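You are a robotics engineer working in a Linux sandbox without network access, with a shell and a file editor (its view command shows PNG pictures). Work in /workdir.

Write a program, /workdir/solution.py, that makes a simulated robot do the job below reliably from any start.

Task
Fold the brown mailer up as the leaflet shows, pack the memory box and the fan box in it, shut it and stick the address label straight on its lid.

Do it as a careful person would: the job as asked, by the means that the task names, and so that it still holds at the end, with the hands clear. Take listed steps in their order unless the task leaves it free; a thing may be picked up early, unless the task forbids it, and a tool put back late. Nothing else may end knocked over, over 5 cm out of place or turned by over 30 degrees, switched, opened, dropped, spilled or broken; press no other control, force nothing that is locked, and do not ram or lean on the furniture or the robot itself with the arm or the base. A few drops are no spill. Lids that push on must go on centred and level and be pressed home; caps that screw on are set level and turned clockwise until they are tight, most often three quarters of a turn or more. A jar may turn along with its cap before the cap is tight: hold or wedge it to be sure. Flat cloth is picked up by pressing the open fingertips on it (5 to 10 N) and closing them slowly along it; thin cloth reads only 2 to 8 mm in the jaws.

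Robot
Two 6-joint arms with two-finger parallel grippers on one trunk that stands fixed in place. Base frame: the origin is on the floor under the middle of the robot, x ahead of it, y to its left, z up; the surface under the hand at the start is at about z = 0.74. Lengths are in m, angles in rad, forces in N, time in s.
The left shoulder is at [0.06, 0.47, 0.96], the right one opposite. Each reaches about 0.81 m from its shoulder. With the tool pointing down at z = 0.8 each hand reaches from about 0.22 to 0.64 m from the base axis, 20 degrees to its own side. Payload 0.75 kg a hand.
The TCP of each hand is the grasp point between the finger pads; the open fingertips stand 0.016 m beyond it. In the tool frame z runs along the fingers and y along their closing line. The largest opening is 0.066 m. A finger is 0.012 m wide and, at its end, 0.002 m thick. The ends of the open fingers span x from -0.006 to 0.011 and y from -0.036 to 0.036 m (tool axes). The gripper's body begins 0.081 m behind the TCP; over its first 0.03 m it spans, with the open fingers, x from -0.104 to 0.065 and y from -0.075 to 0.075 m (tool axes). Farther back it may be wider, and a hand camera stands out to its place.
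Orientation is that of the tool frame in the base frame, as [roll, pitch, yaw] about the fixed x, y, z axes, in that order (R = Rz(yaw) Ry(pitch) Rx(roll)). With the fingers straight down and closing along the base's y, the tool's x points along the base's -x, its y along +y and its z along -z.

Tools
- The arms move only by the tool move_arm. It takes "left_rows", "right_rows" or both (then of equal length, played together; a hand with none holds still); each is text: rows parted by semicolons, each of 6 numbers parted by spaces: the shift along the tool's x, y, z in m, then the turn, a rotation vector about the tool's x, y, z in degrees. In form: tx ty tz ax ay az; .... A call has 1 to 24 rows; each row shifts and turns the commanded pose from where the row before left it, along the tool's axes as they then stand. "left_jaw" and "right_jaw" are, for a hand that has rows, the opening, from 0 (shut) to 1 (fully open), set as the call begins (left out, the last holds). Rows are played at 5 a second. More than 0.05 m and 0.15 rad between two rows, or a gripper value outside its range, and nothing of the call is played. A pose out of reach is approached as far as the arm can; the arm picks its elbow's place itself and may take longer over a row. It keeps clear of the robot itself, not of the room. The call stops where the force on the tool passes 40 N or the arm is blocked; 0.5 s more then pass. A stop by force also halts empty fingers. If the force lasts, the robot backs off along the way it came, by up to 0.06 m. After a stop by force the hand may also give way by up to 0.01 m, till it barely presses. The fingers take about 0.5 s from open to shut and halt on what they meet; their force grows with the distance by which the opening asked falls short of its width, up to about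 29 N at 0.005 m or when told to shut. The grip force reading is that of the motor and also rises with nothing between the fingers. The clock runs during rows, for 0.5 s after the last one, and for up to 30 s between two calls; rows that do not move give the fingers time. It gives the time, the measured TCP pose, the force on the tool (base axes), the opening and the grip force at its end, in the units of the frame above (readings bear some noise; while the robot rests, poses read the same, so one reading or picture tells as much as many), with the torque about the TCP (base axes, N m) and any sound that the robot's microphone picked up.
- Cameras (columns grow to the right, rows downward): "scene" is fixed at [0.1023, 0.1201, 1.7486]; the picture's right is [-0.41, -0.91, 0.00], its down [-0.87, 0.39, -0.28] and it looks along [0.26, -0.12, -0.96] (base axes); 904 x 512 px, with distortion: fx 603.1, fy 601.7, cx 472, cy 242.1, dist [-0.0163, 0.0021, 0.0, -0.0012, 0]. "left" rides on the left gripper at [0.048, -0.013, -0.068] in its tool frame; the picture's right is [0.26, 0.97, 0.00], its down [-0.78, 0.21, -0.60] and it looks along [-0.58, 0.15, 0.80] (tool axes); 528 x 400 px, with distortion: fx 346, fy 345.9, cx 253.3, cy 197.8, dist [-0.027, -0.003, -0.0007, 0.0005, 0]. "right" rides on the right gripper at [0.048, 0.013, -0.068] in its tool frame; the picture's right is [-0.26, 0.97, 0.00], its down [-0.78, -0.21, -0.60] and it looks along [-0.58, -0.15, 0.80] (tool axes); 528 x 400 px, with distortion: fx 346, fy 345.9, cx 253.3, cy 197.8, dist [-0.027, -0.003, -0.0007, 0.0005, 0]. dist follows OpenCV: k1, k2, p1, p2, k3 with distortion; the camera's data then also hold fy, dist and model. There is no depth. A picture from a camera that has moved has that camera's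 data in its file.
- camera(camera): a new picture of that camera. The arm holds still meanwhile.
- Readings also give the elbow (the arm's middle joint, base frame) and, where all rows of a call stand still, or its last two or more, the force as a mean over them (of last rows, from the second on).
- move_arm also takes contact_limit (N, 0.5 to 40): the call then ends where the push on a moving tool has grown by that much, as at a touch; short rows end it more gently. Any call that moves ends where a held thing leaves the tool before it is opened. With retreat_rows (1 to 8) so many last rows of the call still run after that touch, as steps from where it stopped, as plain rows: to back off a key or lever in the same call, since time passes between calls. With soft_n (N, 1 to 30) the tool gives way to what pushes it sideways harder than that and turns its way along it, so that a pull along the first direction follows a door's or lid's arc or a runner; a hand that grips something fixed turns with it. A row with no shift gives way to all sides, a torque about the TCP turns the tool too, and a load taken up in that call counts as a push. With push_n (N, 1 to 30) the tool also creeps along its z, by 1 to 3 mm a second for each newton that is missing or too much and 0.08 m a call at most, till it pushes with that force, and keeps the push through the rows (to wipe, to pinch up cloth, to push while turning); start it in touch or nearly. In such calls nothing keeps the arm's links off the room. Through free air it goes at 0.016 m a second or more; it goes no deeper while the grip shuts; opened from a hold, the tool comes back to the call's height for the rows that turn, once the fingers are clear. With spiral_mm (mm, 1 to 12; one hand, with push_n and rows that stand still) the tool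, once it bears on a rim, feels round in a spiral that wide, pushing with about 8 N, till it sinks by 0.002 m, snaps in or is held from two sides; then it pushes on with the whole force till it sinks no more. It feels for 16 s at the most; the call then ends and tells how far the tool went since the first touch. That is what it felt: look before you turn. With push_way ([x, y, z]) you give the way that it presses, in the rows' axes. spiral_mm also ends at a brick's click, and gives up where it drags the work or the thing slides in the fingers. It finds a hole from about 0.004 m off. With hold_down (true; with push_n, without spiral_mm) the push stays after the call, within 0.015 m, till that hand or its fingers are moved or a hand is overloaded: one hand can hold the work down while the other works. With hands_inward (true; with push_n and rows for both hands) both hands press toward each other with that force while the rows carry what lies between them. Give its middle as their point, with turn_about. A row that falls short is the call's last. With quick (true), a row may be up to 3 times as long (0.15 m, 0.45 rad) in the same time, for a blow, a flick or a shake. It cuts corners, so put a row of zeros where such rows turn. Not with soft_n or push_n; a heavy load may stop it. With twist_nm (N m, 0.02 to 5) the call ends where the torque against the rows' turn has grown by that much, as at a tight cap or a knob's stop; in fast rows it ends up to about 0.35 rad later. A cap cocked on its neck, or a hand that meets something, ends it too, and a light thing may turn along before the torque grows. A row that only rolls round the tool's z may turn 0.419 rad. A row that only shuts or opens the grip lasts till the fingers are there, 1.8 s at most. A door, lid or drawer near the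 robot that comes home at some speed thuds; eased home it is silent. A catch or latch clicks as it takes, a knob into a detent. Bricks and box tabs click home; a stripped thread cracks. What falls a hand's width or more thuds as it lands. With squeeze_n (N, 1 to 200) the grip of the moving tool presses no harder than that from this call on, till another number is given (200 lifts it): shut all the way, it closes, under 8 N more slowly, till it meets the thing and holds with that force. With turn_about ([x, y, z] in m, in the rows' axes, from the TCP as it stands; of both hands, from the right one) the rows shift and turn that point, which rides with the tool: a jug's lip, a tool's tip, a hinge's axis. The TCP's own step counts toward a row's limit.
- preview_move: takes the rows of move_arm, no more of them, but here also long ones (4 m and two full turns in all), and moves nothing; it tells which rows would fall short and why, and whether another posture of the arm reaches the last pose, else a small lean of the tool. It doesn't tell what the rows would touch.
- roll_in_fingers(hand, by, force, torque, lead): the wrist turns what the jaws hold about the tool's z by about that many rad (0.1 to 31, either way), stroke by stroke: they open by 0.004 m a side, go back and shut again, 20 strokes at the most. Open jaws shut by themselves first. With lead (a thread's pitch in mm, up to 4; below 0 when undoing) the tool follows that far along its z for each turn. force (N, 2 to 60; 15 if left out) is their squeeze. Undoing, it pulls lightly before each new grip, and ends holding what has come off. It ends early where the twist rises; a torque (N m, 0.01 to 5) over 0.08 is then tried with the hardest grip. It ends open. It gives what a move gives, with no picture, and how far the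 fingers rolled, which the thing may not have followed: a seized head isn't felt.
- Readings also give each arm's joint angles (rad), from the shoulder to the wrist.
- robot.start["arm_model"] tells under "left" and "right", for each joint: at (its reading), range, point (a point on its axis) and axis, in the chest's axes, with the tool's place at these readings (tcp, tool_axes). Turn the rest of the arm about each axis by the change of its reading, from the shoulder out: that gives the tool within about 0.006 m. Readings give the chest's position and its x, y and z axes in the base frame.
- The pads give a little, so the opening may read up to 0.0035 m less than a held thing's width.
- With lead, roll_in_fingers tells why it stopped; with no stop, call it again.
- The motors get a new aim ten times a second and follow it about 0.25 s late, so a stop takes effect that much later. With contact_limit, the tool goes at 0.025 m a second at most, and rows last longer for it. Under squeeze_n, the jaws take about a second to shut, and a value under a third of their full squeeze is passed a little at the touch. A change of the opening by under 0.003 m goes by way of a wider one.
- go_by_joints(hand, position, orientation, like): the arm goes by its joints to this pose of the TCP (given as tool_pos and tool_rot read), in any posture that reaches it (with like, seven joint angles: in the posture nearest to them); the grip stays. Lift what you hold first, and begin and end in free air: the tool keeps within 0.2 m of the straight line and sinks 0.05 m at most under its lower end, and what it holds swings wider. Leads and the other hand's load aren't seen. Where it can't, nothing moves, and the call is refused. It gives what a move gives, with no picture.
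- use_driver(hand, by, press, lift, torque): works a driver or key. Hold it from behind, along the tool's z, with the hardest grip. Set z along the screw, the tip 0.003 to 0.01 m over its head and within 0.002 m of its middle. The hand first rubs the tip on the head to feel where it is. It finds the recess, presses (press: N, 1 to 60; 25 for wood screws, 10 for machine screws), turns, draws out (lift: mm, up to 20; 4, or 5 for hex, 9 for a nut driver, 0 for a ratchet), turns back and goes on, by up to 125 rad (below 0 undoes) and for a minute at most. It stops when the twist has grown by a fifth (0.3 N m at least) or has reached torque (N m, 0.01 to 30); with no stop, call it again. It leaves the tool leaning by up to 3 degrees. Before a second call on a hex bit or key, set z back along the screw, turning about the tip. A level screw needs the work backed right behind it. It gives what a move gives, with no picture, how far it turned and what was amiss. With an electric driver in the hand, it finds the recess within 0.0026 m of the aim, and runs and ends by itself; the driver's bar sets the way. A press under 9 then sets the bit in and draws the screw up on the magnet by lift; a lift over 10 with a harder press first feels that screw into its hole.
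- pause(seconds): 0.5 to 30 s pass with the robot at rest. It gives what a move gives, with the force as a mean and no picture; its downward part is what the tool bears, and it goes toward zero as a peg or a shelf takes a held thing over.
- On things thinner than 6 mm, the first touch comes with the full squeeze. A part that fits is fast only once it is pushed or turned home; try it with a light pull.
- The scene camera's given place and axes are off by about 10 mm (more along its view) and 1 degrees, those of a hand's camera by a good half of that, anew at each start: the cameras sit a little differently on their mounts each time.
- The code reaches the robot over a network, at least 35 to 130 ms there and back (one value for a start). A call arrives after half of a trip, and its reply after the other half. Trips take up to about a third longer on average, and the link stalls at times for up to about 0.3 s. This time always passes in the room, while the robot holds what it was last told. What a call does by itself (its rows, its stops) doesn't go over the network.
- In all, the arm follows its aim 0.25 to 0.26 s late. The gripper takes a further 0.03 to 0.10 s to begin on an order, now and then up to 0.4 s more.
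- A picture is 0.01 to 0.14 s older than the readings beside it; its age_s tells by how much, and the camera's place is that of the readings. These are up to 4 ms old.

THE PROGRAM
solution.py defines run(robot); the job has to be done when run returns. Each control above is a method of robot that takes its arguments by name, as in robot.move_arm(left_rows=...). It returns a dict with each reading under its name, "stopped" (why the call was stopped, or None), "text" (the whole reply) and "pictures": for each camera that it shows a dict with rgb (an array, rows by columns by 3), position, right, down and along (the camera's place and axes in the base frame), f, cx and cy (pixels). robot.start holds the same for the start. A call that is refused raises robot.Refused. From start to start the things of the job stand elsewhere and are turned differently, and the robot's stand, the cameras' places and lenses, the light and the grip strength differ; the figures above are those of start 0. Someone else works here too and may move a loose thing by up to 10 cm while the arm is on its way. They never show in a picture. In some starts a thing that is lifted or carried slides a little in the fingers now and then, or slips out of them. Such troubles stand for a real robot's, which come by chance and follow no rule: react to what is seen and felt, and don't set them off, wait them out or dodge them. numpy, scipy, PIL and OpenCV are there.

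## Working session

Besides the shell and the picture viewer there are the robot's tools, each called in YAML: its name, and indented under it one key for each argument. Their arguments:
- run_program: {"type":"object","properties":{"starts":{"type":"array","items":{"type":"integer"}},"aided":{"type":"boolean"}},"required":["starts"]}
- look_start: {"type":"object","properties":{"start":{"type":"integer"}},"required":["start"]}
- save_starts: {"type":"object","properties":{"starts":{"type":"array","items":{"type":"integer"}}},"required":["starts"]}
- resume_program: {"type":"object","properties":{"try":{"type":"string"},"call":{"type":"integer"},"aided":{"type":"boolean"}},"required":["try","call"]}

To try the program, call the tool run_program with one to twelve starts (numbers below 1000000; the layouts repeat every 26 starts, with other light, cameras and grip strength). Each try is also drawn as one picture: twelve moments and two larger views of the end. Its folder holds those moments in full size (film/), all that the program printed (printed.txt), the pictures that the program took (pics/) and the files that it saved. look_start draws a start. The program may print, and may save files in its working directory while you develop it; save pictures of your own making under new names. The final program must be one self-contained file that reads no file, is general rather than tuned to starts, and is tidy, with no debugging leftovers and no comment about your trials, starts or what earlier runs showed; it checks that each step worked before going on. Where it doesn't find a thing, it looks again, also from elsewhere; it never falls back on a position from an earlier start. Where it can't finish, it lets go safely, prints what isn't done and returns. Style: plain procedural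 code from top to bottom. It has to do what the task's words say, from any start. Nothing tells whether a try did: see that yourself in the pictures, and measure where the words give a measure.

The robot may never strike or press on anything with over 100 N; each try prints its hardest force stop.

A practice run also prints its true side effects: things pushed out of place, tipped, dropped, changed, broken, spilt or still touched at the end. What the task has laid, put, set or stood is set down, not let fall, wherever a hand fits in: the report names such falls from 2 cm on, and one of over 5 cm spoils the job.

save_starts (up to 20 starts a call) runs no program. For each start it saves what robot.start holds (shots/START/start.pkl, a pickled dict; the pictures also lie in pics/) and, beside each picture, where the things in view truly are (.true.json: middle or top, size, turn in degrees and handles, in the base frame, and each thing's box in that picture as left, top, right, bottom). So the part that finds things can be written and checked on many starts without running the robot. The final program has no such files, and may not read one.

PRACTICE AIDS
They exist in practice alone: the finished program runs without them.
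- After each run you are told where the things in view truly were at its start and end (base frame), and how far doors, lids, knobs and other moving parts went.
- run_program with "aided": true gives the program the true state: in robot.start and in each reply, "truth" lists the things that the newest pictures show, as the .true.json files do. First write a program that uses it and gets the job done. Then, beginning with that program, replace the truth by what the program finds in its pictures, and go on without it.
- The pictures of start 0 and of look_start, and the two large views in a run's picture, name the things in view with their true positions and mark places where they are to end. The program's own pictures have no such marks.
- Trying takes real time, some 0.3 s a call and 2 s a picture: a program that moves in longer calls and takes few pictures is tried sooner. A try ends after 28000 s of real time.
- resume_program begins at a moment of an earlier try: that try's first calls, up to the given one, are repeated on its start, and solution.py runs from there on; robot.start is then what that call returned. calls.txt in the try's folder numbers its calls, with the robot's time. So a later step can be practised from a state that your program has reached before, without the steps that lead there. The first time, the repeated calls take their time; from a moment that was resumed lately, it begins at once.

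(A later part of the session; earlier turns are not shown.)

```bash
cd /workdir && wc -l dev/*.py && cat dev/b dev/m dev/s
```

```text
    36 dev/_e.py
    29 dev/calfit.py
    38 dev/calfit2.py
    50 dev/calfit3.py
    16 dev/caltest.py
     1 dev/calvals.py
   391 dev/core.py
    24 dev/data.py
   112 dev/dbg.py
     4 dev/ed.py
    57 dev/flatfit.py
    21 dev/geo.py
    18 dev/kin.py
    25 dev/layouts.py
    85 dev/mock.py
    12 dev/mont.py
    52 dev/opt.py
    69 dev/part_1model.py
   170 dev/part_2travel.py
   336 dev/part_3see.py
   159 dev/part_4find.py
   103 dev/part_5boxes.py
   550 dev/part_6erect.py
   207 dev/part_7shut.py
   127 dev/part_8label.py
    35 dev/part_9run.py
    15 dev/tc.py
    11 dev/top.py
    23 dev/tt.py
    14 dev/tv.py
  2790 total
#!/bin/bash
# b <last step|-> [rundir:mark ...]: builds solution.py for practice
cd /workdir; cat dev/core.py dev/part_*.py dev/dbg.py > solution.py; [ -f dev/extra.py ] && cat dev/extra.py >> solution.py; echo "LAST = '$1'" >> solution.py; shift
python3 - "$@" >> solution.py <<'P'
import sys,glob,base64,zlib,pickle,os
print('STATE = []')
for a in sys.argv[1:]:
    d,m=a.split(':'); f=sorted(glob.glob(f'runs/{d}/state_{m}.pkl'),key=len)[0]; b=open(f,'rb').read(); print('STATE.append(',base64.b64encode(zlib.compress(b)),')')
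    ck=pickle.loads(b)[1]['clock']; rows=[l.split() for l in open(os.path.dirname(f)+'/calls.txt')]; rows=[r for r in rows if r[0].isdigit()]
    print(f,'clock',ck,min([r for r in rows if 'pause' in ' '.join(r)],key=lambda r:abs(float(r[1])-ck))[:3],file=sys.stderr)
P
python3 -c "import ast;ast.parse(open('solution.py').read())"; date +%T
#!/bin/bash
# m "<layouts>" flags
cd /workdir; L=$1; shift; [ "$L" = all ] && L=$(seq 0 25)
for s in $L; do echo $s; done | OMP_NUM_THREADS=1 OPENBLAS_NUM_THREADS=1 xargs -P2 -I{} python3 dev/mock.py {} "$@" | sed 's/mock ok \[\]//; s/ s [0-9]* pics cpu/\//' | cut -c1-420
#!/usr/bin/env python3
# s <run no> : short summary of logs
import sys,glob,re
for d in sorted(glob.glob('/workdir/runs/%s*'%sys.argv[1])):
    out=[];last=None
    for l in open(d+'/log.txt'):
        if l.startswith('MARK'):
            _,n,c=l.split()[:3]; out.append('%s:%s'%(''.join(w[0] for w in n.split('_')),int(c)-last if last else c)); last=int(c)
        elif 'BAD' in l: out.append('BAD'+l.split()[0])
        elif l.startswith('>>'): out.append('['+re.sub(r'Trying again: |stopped in row \d+ |the | on tool passed its limit','',l[3:].strip())[:34]+']')
        elif 'Failed:' in l or 'Error' in l: out.append(l.strip()[-45:])
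    print(d[14:],*out)
```

```bash
cd /workdir/dev && cat core.py part_1model.py part_2travel.py
```

```text
"""Folds the mailer, packs the two boxes, shuts it and sticks the label on.

Lengths are in mm. The world frame is the robot's base frame with z = 0 on the table.
The mailer's frame lies under the middle of its floor: x to the right, y to the lid, z up.
A pose is a 4 x 4 matrix; that of a hand has its origin between the two fingertips.
"""
import re
from contextlib import contextmanager, suppress
from functools import lru_cache
from itertools import groupby, islice, permutations, product

import cv2
import numpy as np
from scipy.ndimage import map_coordinates
from scipy.optimize import least_squares
from scipy.spatial import ConvexHull, cKDTree
from scipy.spatial.transform import Rotation

L, R = 'left', 'right'
OTHER = {L: R, R: L}
UP = np.array([0., 0., 1.])


class Failed(Exception):
    """A step of the job that could not be done."""


# ---------------------------------------------------------------- geometry

def unit(v):
    return np.asarray(v, float) / np.linalg.norm(v)


def make(p=(0, 0, 0), rot=None):
    T = np.eye(4)
    T[:3, 3] = p
    if rot is not None:
        T[:3, :3] = rot
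    return T


def shift(x, y, z):
    return make((x, y, z))


def spin(vector):
    return cv2.Rodrigues(np.asarray(vector, float))[0]


def spin_of(T):
    return Rotation.from_matrix(T[:3, :3]).as_rotvec()


def turn(axis, degrees, about=(0, 0, 0)):
    rot = spin(unit(axis) * np.radians(degrees))
    return make(about - rot @ np.asarray(about, float), rot)


def inv(T):
    return make(-T[:3, :3].T @ T[:3, 3], T[:3, :3].T)


def apply(T, points):
    return np.asarray(points, float) @ T[:3, :3].T + T[:3, 3]


def sin(degrees):
    return np.sin(np.radians(degrees))


def cos(degrees):
    return np.cos(np.radians(degrees))


def heading(v):
    return np.degrees(np.arctan2(v[1], v[0]))


def tool(p, roll, tilt=0, toward=0):
    """Fingertips at p with the camera's side facing roll, then tilted to point toward a heading."""
    T = turn((sin(toward), -cos(toward), 0), tilt) @ turn(UP, roll) @ turn((1, 0, 0), 180)
    return make(p, T[:3, :3])


def spot(x, y, yaw):
    return shift(x, y, 0) @ turn(UP, yaw)


def level(T):
    return spot(*T[:2, 3], heading(T[:, 0]))


def above(T, height):
    return shift(0, 0, height) @ T


def behind(T, distance):
    return T @ shift(0, 0, -distance)


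def oblong(left, right, near, far):
    return [(left, near), (right, near), (right, far), (left, far)]


def solid(outline, *heights):
    return np.array([(u, v, z) for z in heights for u, v in outline], float)


def apart(A, B):
    return np.linalg.norm((B - A)[:3, 3])


def askew(A, B):
    return np.degrees(np.linalg.norm(spin_of(inv(A) @ B)))


def through(stops, step, angle):
    """The poses that lead from the first stop through the others, in steps of at most so many mm and degrees."""
    poses = []
    for A, B in zip(stops, stops[1:]):
        n = int(max(1, np.ceil(apart(A, B) / step), np.ceil(askew(A, B) / angle)))
        way, rv = (B - A)[:3, 3] / n, spin_of(inv(A) @ B) / n
        poses += [make(A[:3, 3] + way * i, A[:3, :3] @ spin(rv * i)) for i in range(1, n + 1)]
    return poses


# ---------------------------------------------------------------- the arms

TABLE = 740.
SIDE = {L: -1, R: 1}
SHOULDER = {L: np.array([60., 470., 220.]), R: np.array([60., -470., 220.])}
UPPER_ARM, FOREARM, HAND, BEND = np.hypot(300, 59.55), 300., 199.8, np.arctan2(59.55, 300)
TIP = shift(3.6, 0, 17)
LOW = np.array([-3.02, -1.78, 0.3, -3.02, -1.8, -3.02])
HIGH = np.array([3.02, 1.205, 3.07, 3.02, 2.17, 3.02])
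STIFFNESS = np.array([54., 300., 250., 20., 50., 10.])

now = {}
arm = {L: {}, R: {}}


def about_y(a):
    c, s = np.cos(a), np.sin(a)
    return np.array([[c, 0, s], [0, 1, 0], [-s, 0, c]])


def about_z(a):
    c, s = np.cos(a), np.sin(a)
    return np.array([[c, -s, 0], [s, c, 0], [0, 0, 1]])


def forward(hand, q):
    """The TCP's pose as the robot reckons it from its joints."""
    s = SIDE[hand]
    waist = about_z(s * q[0])
    fore = waist @ about_y(q[1] + q[2])
    rot = fore @ about_z(s * q[3]) @ about_y(q[4]) @ about_z(s * q[5])
    elbow = SHOULDER[hand] + UPPER_ARM * (waist @ about_y(q[1] + BEND))[:, 2]
    return make(elbow + FOREARM * fore[:, 2] + HAND * rot[:, 2], rot)


def backward(hand, T, near):
    """The joints for a TCP pose that lie nearest to the given ones; too far a pose breaks the elbow's limit."""
    s = SIDE[hand]
    w = T[:3, 3] - HAND * T[:3, 2] - SHOULDER[hand]
    d = min(np.linalg.norm(w), UPPER_ARM + FOREARM - 1e-6)
    q0 = s * np.arctan2(w[1], w[0])
    q1 = (np.arctan2(np.hypot(w[0], w[1]), w[2]) - BEND
          - np.arccos((UPPER_ARM ** 2 + d * d - FOREARM ** 2) / (2 * UPPER_ARM * d)))
    q2 = np.pi + BEND - np.arccos((UPPER_ARM ** 2 + FOREARM ** 2 - d * d) / (2 * UPPER_ARM * FOREARM))
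    M = (about_z(s * q0) @ about_y(q1 + q2)).T @ T[:3, :3]
    pitch = np.arccos(np.clip(M[2, 2], -1, 1))
    changes = [np.array([q0, q1, q2, s * np.arctan2(f * M[1, 2], f * M[0, 2]), f * pitch,
                         s * np.arctan2(f * M[2, 1], -f * M[2, 0])]) - near for f in (1, -1)]
    return near + min(((c + np.pi) % (2 * np.pi) - np.pi for c in changes), key=lambda c: c @ c)


def base_error(hand, errors):
    return make(SHOULDER[hand] + errors[12:15], spin([errors[15], errors[16], 0])) @ make(-SHOULDER[hand])


def true_pose(hand, q, errors=None):
    """Where the fingertips really are; errors: camera mount (6), joint offsets (6), arm base (5)."""
    errors = arm[hand]['errors'] if errors is None else errors
    return base_error(hand, errors) @ forward(hand, q + errors[6:12]) @ TIP


def joints_for(hand, T, near=None):
    errors = arm[hand]['errors']
    near = arm[hand]['q'] if near is None else near
    return backward(hand, inv(base_error(hand, errors)) @ T @ inv(TIP), near + errors[6:12]) - errors[6:12]


def mount(hand, errors=None):
    """The camera's pose in the fingertips' frame."""
    errors = arm[hand]['errors'] if errors is None else errors
    stated = arm[hand]['mount']
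    return inv(TIP) @ make(stated[:3, 3] + errors[:3], spin(errors[3:6]) @ stated[:3, :3])


def follow(hand, path, near=None):
    joints = []
    for T in path:
        near = joints_for(hand, T, near)
        joints.append(near)
    return np.array(joints)


def allowed(q):
    return bool(np.all((q > LOW) & (q < HIGH)))


def read_pose(hand):
    reply = now['reply']
    return make(np.array(reply[hand + '_tool_pos']) * 1000 - TABLE * UP,
                Rotation.from_euler('xyz', reply[hand + '_tool_rot']).as_matrix())


def stated_pose(picture):
    axes = Rotation.from_matrix(np.column_stack([picture[key] for key in ('right', 'down', 'along')]))
    return make(np.array(picture['position']) * 1000 - TABLE * UP, axes.as_matrix())


def read_joints(hand):
    return backward(hand, read_pose(hand), np.delete(now['reply'][hand + '_joint angles'], 2))


def where(hand):
    return true_pose(hand, read_joints(hand))


def aim(hand):
    return true_pose(hand, arm[hand]['q'])


def width(hand):
    return now['reply'][hand + '_width'] * 1000


def force(hand):
    return np.array(now['reply'][hand + '_ft_force'])


def lag(q, way):
    """How far the joints stay behind their command, from friction and from the arm's weight."""
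    s, c = np.sin([q[1] + q[2], q[3], q[4]]), np.cos([q[1] + q[2], q[3], q[4]])
    elbow = 3.09 * s[0] + 0.54 * (s[0] * c[2] + c[0] * c[1] * s[2])
    shoulder = 5.82 * np.sin(q[1] + BEND) + elbow
    stick = np.array([4.6, 2.6 + 1.65 * abs(shoulder), 3 * elbow, 3.5, 3, 6.7])
    sag = np.array([0, 2.4 * shoulder + 2, 4.3 * elbow, -8.6 * s.prod(), -2, 0])
    return (stick * way - sag) / 1000


def give(hand, q, push):
    """How far the joints yield when the fingertips push with this force."""
    tips = np.array([(forward(hand, q + dq) @ TIP)[:3, 3] for dq in np.r_[np.eye(6), np.zeros((1, 6))] * 1e-3])
    return (tips[:6] - tips[6]) @ push / STIFFNESS


def take_over(hand):
    arm[hand].update(command=read_joints(hand), q=read_joints(hand), way=np.zeros(6), press=0 * UP, exact=False)


def begin(robot):
    now.update(robot=robot, reply=robot.start, clicks=0)
    for hand in arm:
        arm[hand].update(errors=np.zeros(17), load=np.zeros((0, 3)),
                         mount=inv(read_pose(hand)) @ stated_pose(robot.start['pictures'][hand]))
        take_over(hand)


def commands_for(hand, joints, press):
    a = arm[hand]
    commands = [a['command']]
    for q, push in zip(joints, np.linspace(a['press'], press, len(joints) + 1)[1:]):
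        change = q - a['q'] + give(hand, q, push - a['press'])
        a.update(way=np.clip(a['way'] + 300 * change, -1, 1), q=q, press=push)
        commands.append(np.clip(q + lag(q, a['way']) + give(hand, q, push), LOW - 0.015, HIGH + 0.015))
    a['command'] = commands[-1]
    return commands


def rows_through(hand, commands):
    poses = [forward(hand, q) for q in commands]
    steps = [inv(A) @ B for A, B in zip(poses, poses[1:])]
    return [np.r_[step[:3, 3] / 1000, np.degrees(spin_of(step))] for step in steps]


def rows_needed(hand, first, last):
    count = int(np.abs(last - first).max() / 0.2) + 1
    while any(np.linalg.norm(row[:3]) > 0.042 or np.linalg.norm(row[3:]) > 8.2
              for row in rows_through(hand, np.linspace(first, last, count + 1))):
        count += 1
    return count


def send(commands, jaws, options):
    """Plays joint commands as rows. A stop makes both arms forget their command, and with it their push."""
    steps = {hand: [path[0]] for hand, path in commands.items()}
    for i in range(min(map(len, commands.values())) - 1):
        count = max(rows_needed(hand, *path[i:i + 2]) for hand, path in commands.items())
        for hand, path in commands.items():
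            steps[hand] += list(np.linspace(*path[i:i + 2], count + 1)[1:])
    total = min(map(len, steps.values()))
    for first in range(0, total - 1, 24):
        call = {hand + '_jaw': float(np.clip(gap / 66, 0, 1)) for hand, gap in jaws.items() if not first}
        for hand in steps:
            rows = rows_through(hand, steps[hand][first:first + 25])
            call[hand + '_rows'] = ';'.join(' '.join('%.6f' % v for v in row) for row in rows)
        reply = now['reply'] = now['robot'].move_arm(**call, **options)
        now['clicks'] += str(reply.get('heard')).count('click')
        trouble = reply['stopped'] or next((key for key in reply if 'out of reach' in key), None)
        if trouble and 'held thing' in trouble:
            row = re.search(r'row (\d+)', trouble)
            done = min(first + (int(row[1]) if row else 24), total - 1)
            rest = {hand: steps.get(hand, [arm[hand]['command']] * total)[done:] for hand in arm}
            for hand in arm:
                rest[hand].insert(0, read_joints(hand) + lag(read_joints(hand), 0) / 3)
                arm[hand]['exact'] = False
            return send(rest, {}, {})
        if trouble:
            for hand in arm:
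                take_over(hand)
            raise Failed(trouble)
    for hand in commands:
        a = arm[hand]
        if abs(read_joints(hand)[3] - a['q'][3]) > np.pi / 2:
            a.update({key: backward(hand, forward(hand, a[key]), read_joints(hand)) for key in ('q', 'command')})


def play(joints, jaws=None, presses=None, **options):
    """Takes the arms through equally long lists of joint angles."""
    for hand, path in joints.items():
        if not allowed(path):
            raise Failed('the %s arm does not reach' % hand)
    send({hand: commands_for(hand, path, (presses or {}).get(hand, arm[hand]['press']))
          for hand, path in joints.items()}, jaws or {}, options)


def move(hand, *poses, step=35, angle=6.3, jaw=None, press=None, **options):
    play({hand: follow(hand, through([aim(hand), *poses], step, angle))}, None if jaw is None else {hand: jaw},
         None if press is None else {hand: press}, **options)


def grip(hand, gap, **options):
    move(hand, aim(hand), aim(hand), jaw=gap, **options)
    return width(hand)


def bear(hand, newtons):
    move(hand, aim(hand), aim(hand), aim(hand), press=-newtons * UP)


def settle(hand, T, within=1, axes=(1, 1, 1)):
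    """Goes to a pose and aims past it by as much as the fingertips fall short."""
    move(hand, T, step=8)
    for _ in range(3):
        short = (T - where(hand))[:3, 3] * axes
        if np.linalg.norm(short) > within:
            move(hand, make(np.clip(0.8 * short, -4, 4)) @ aim(hand))


def wait(seconds):
    now['reply'] = now['robot'].pause(seconds=seconds)


def slack(joints):
    """Degrees by which the joints stay off their stops, the wrist off straight and the elbow off stretched."""
    return np.degrees(min((joints - LOW).min(), (HIGH - joints).min(), np.abs(joints[:, 4]).min() + 0.02,
                          joints[:, 2].min() - 0.85))


def posture(hand, *poses):
    """The joints at the first pose with the wrist on the side that suits all the poses better."""
    q = joints_for(hand, poses[0])
    both = [joints_for(hand, poses[0], (near + np.pi) % (2 * np.pi) - np.pi)
            for near in (q, q * [1, 1, 1, 1, -1, 1] + [0, 0, 0, np.pi, 0, np.pi])]
    return max(both, key=lambda q: min((HIGH - np.abs(follow(hand, poses, q)))[:, 3:].min(), 0.3) - 0.05 * abs(q[3]))


def reset(hand, q):
    """Takes the arm a short way by its joints, after which the commanded pose is known exactly."""
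    command = q + lag(q, 0)
    T = forward(hand, command)
    try:
        now['reply'] = now['robot'].go_by_joints(
            hand=hand, position=list((T[:3, 3] + TABLE * UP) / 1000), like=list(np.insert(command, 2, 0)),
            orientation=list(Rotation.from_matrix(T[:3, :3]).as_euler('xyz')))
        arm[hand].update(q=q, command=command, way=np.zeros(6), press=0 * UP, exact=True)
    except now['robot'].Refused:
        take_over(hand)


# ---------------------------------------------------------------- the mailer

def both_halves(half):
    return half + [(-u, v) for u, v in half[::-1]]


# Each panel: the panel it hangs on, a point of its crease, the way it leads out, its outline on the flat blank.
PANELS = {
    'floor': (None, (0, 0), 0, both_halves([(93.3, -56.5), (93.3, 56.5)])),
    'front': ('floor', (0, -56.5), -90,
              both_halves([(3, -114.3), (8.3, -117.8), (10.8, -124.5), (90, -124.5), (90, -56.5)])),
    'back': ('floor', (0, 56.5), 90, both_halves([(90, 56.5), (90, 124.7)])),
    'lid': ('back', (0, 124.7), 90, both_halves([(82, 124.7), (82, 234)])),
    'tuck': ('lid', (0, 234), 90,
             both_halves([(77.2, 234), (77.2, 277), (75.7, 284), (71.5, 290.5), (65, 294.8), (58, 296.3)]))}
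for side, sign in SIDE.items():
    ear = [(90, 59.5), (139.5, 59.5), (142.5, 62.5), (142.5, 106.4), (118, 120.6), (90, 122.5)]
    for name, parent, outline in (
            ('front ear', 'front', [(u, -v) for u, v in ear[::-1]]),
            ('back ear', 'back', ear),
            ('outer', 'floor', [(93.3, -58), (161.3, -58), (161.3, 58), (93.3, 58)]),
            ('top', side + ' outer', [(161.3, -54), (168.1, -53.7), (168.1, 53.7), (161.3, 54)]),
            ('inner', side + ' top', [(168.1, -53.7), (234, -50.8), (234, 50.8), (168.1, 53.7)]),
            ('wing', 'lid', [(82, 127), (92, 128.6), (102, 133), (112.1, 140.4), (122.1, 150.4), (133.5, 164),
                             (141.5, 175), (141.5, 207.3), (82, 228.4)])):
        PANELS[side + ' ' + name] = (parent, (sign * outline[0][0], 0), 90 - 90 * sign,
                                     [(sign * u, v) for u, v in outline[::sign]])
SLABS = {name: solid(outline, 0, 3) for name, (*_, outline) in PANELS.items()}
FLAT = dict.fromkeys(PANELS, 0.)


@lru_cache(maxsize=999)
def crease(name, angle):
    _, point, out, _ = PANELS[name]
    return turn((sin(out), -cos(out), 0), angle, (*point, 1.5))


def panel(angles, name):
    """Takes points of the flat blank to where they lie in the mailer's frame with the creases at these angles."""
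    parent = PANELS[name][0]
    return np.eye(4) if parent is None else panel(angles, parent) @ crease(name, angles[name])


def bite(u, v, toward, hand_up):
    """A hand that holds the flat blank at (u, v) between its pads, pointing toward a heading; hand_up is 1 or -1."""
    z, y = np.array([cos(toward), sin(toward), 0]), hand_up * UP
    return make((u, v, 1.5), np.column_stack([np.cross(y, z), y, z]))


def folding(name, hold, first, *later):
    """The poses of a hand that holds a panel while the creases go through these angles."""
    poses = [panel(first, name) @ hold]
    for change in later:
        n = int(sum(abs(angle - first[key]) for key, angle in change.items()) / 5.5) + 1
        for i in range(1, n + 1):
            angles = {**first, **{key: first[key] + (angle - first[key]) * i / n for key, angle in change.items()}}
            poses.append(panel(angles, name) @ hold)
        first = angles
    return poses


mailer = {'pose': np.eye(4)}
creases = dict(FLAT)


def placed(name):
    return mailer['pose'] @ panel(creases, name)


# ---------------------------------------------------------------- keeping clear

def skin(*spans):
    grid = np.stack(np.meshgrid(*[np.linspace(a, b, (b - a) // 17 + 2) for a, b in spans]), -1).reshape(-1, 3)
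    return grid[np.any([np.isin(grid[:, i], span) for i, span in enumerate(spans)], axis=0)]


FINGER = np.array([(a * (5.2 + 0.34 * d), b * (2.3 + 0.26 * d), -d)
                   for d in np.linspace(0, 77, 8) for a in (-1, 0, 1) for b in (0, 1)])
HOUSING = np.vstack([skin((-18, 12), (-75, 75), (-127, -98)), skin((25, 62), (-31, 31), (-117, -83)),
                     skin((-119, -30), (-25, 25), (-157, -112)), skin((-33, 27), (-40, 40), (-240, -127))])
TUBE = solid(oblong(-22, 22, -25, 25), *range(-300, 1, 20))
PLATFORM_EDGE, PLATFORM_TOP = 175, 93


def arm_points(hand, q, gap):
    T = true_pose(hand, q)
    finger = FINGER + (0, gap / 2, 0)
    wrist = apply(T, (0, 0, -HAND - TIP[2, 3]))
    fore = about_z(SIDE[hand] * q[0]) @ about_y(q[1] + q[2])
    return np.vstack([apply(T, np.vstack([finger, finger * (1, -1, 1), HOUSING, arm[hand]['load']])), wrist + TUBE @ fore.T])


def hull(points):
    return np.unique(ConvexHull(points).equations.round(5), axis=0)


def outside(points, planes):
    """How far points lie outside a convex body."""
    return (planes[:, :3] @ points.T + planes[:, 3:]).max(0)


BODIES = {name: hull(slab) for name, slab in SLABS.items()}

# Until the leaflet is found, the hands keep out of all the room where it can stand; left of the table they stay high.
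obstacles = {'leaflet': hull(np.r_[solid(oblong(460, 900, -420, 200), 0), solid(oblong(595, 900, -420, 200), 270)]),
             'beyond': hull(solid(oblong(380, 900, 600, 900), 0, 120))}


def off_own_arm(hand, q, points):
    """How far a hand stays from its arm's base and upper link."""
    points = points[:-len(TUBE)] - SHOULDER[hand]
    link = (about_z(SIDE[hand] * q[0]) @ about_y(q[1]))[:, 2]
    return min(np.linalg.norm(points - np.outer(np.clip(points @ link, 0, 300), link), axis=1).min() - 60,
               np.linalg.norm(np.maximum(points, (-np.inf, -np.inf, 0)), axis=1).min() - 95)


def clearances(hand, joints, gap=66):
    """The room that is left between an arm at these joint angles and each thing around it."""
    shapes = [arm_points(hand, q, gap) for q in joints]
    points = np.vstack(shapes)
    other = cKDTree(arm_points(OTHER[hand], arm[OTHER[hand]]['q'], 66))
    room = {'table': points[:, 2].min(),
            'platform': np.hypot(np.maximum(points[:, 0] - PLATFORM_EDGE, 0),
                                 np.maximum(points[:, 2] - PLATFORM_TOP, 0)).min() - 12,
            'own arm': min(off_own_arm(hand, q, shape) for q, shape in zip(joints, shapes)),
            'other arm': other.query(points[::3], distance_upper_bound=70)[0].min() - 35}
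    points = points[points[:, 2] < max(300, room['table'] + 1)]
    for name, planes in obstacles.items():
        room[name] = outside(points, planes).min()
    for name, planes in BODIES.items():
        room[name] = outside(points, planes @ inv(placed(name))).min() + 1.5
    return room


def ease(hand, poses, gap=66, touched=()):
    """The least of all margins, in degrees or mm, with which a hand goes through these poses."""
    joints = follow(hand, poses, posture(hand, *poses))
    if slack(joints) < 0:
        return slack(joints) - 100
    rooms = clearances(hand, joints, gap)
    return min(slack(joints), 3 * rooms.pop('table') + 25, *(rooms[name] for name in rooms if name not in touched))


def span(first, last):
    return np.abs((last - first) * [4, 4, 3, 2, 2, 1]).max()


def squared(waypoints):
    """The same way, but the wrist bends through straight while the other joints stand still."""
    way = [waypoints[0]]
    for a, b in zip(waypoints, waypoints[1:]):
        if a[4] * b[4] < 0:
            straight = a + (b - a) * a[4] / (a[4] - b[4])
            way += [straight + np.eye(6)[4] * 0.2 * np.sign(q[4]) for q in (a, b)]
        if span(a, b) > 1e-3 or len(way) == 1:
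            way.append(b)
    return way


def clear_way(hand, waypoints, margin):
    waypoints = squared(waypoints)
    joints = np.vstack([np.linspace(a, b, int(span(a, b) / 0.1) + 2) for a, b in zip(waypoints, waypoints[1:])])
    return allowed(joints) and all(room >= margin[name] for part in (joints[::4], joints)
                                   for name, room in clearances(hand, part).items())


def ways_out(hand, q):
    """Chains of joint angles that lead from a pose back along the fingers, then up and toward the shoulder."""
    chains = []
    for back in (0, 70):
        P = true_pose(hand, q) @ shift(0, 0, -back)
        for height, draw in [(0, 0)] + [(h, d) for h in (70, 130, 200, 280, 340) for d in (0, 0.2, 0.4)]:
            if draw or height == 0 or height > P[2, 3]:
                over = make(draw * (SHOULDER[hand] - P[:3, 3]) * (1, 1, 0) + max(0, height - P[2, 3]) * UP) @ P
                chain = np.clip(follow(hand, [P, over], q), LOW + 0.05, HIGH - 0.05)
                if chain[:, 2].min() > min(q[2] - 0.03, 1):
                    chains.append([q, *chain])
    return chains


def find_way(hand, start, goal, wanted=18):
    margin = {name: min(wanted, room - 3) for name, room in clearances(hand, [start, goal]).items()}
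    chains = ways_out(hand, start), ways_out(hand, goal)
    is_clear = lru_cache(maxsize=None)(lambda end, i: clear_way(hand, chains[end][i], margin))
    ways = sorted(((a + b[::-1], i, j) for i, a in enumerate(chains[0]) for j, b in enumerate(chains[1])),
                  key=lambda way: sum(map(span, way[0], way[0][1:])))
    open_ways = []
    for way, i, j in ways:
        if is_clear(0, i) and is_clear(1, j):
            open_ways.append(way)
            if (len(open_ways) < 60 or len(open_ways) % 7 == 0) and clear_way(hand, way[2:4], margin):
                return way
    for way in open_ways[::5]:
        for lean in (-0.3, -0.7):
            high = [np.r_[q[0], lean, 1.7, q[3:]] for q in way[2:4]]
            if clear_way(hand, [way[2], *high, way[3]], margin):
                return way[:3] + high + way[3:]
    if wanted > 6:
        return find_way(hand, start, goal, 6)
    raise Failed('the %s hand finds no free way' % hand)


def travel(hand, T, jaw=None, ahead=()):
    """Brings a hand through free air to a pose, over or around what stands in the way."""
    if not arm[hand]['exact']:
        reset(hand, arm[hand]['q'])
    goal = posture(hand, T, *ahead)
    for _ in range(3):
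        way = squared(find_way(hand, arm[hand]['q'], goal))
        for _, (first, *rest) in groupby(way, lambda q: q[4] > 0):
            if first is not way[0]:
                reset(hand, first)
            play({hand: np.array(rest or [first])}, None if jaw is None else {hand: jaw}, {hand: 0 * UP})
        if span(arm[hand]['q'], goal) < 0.1:
            return
    raise Failed('the %s wrist does not turn over' % hand)


PARKED = {L: tool((320, 500, 230), 180), R: tool((310, -360, 200), 200)}


def park(hand):
    if span(arm[hand]['q'], posture(hand, PARKED[hand])) > 0.2:
        travel(hand, PARKED[hand])


def back_off(hand):
    """Lets go, and draws the fingers back as far as the arm allows."""
    arm[hand]['load'] = np.zeros((0, 3))
    for _ in range(2):
        with suppress(Failed):
            arm[hand]['q'] = np.clip(arm[hand]['q'], LOW + 0.02, HIGH - 0.02)
            move(hand, aim(hand), aim(hand), jaw=width(hand) + 18, press=0 * UP, squeeze_n=200)
            if apart(aim(hand), PARKED[hand]) > 30 and aim(hand)[2, 3] < 260:
                ways = [above(behind(aim(hand), back), up) for back, up in ((70, 10), (40, 30), (10, 50))]
                move(hand, max(ways, key=lambda T: min(ease(hand, [T], 66, PANELS), 3)), step=12)
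            return
```

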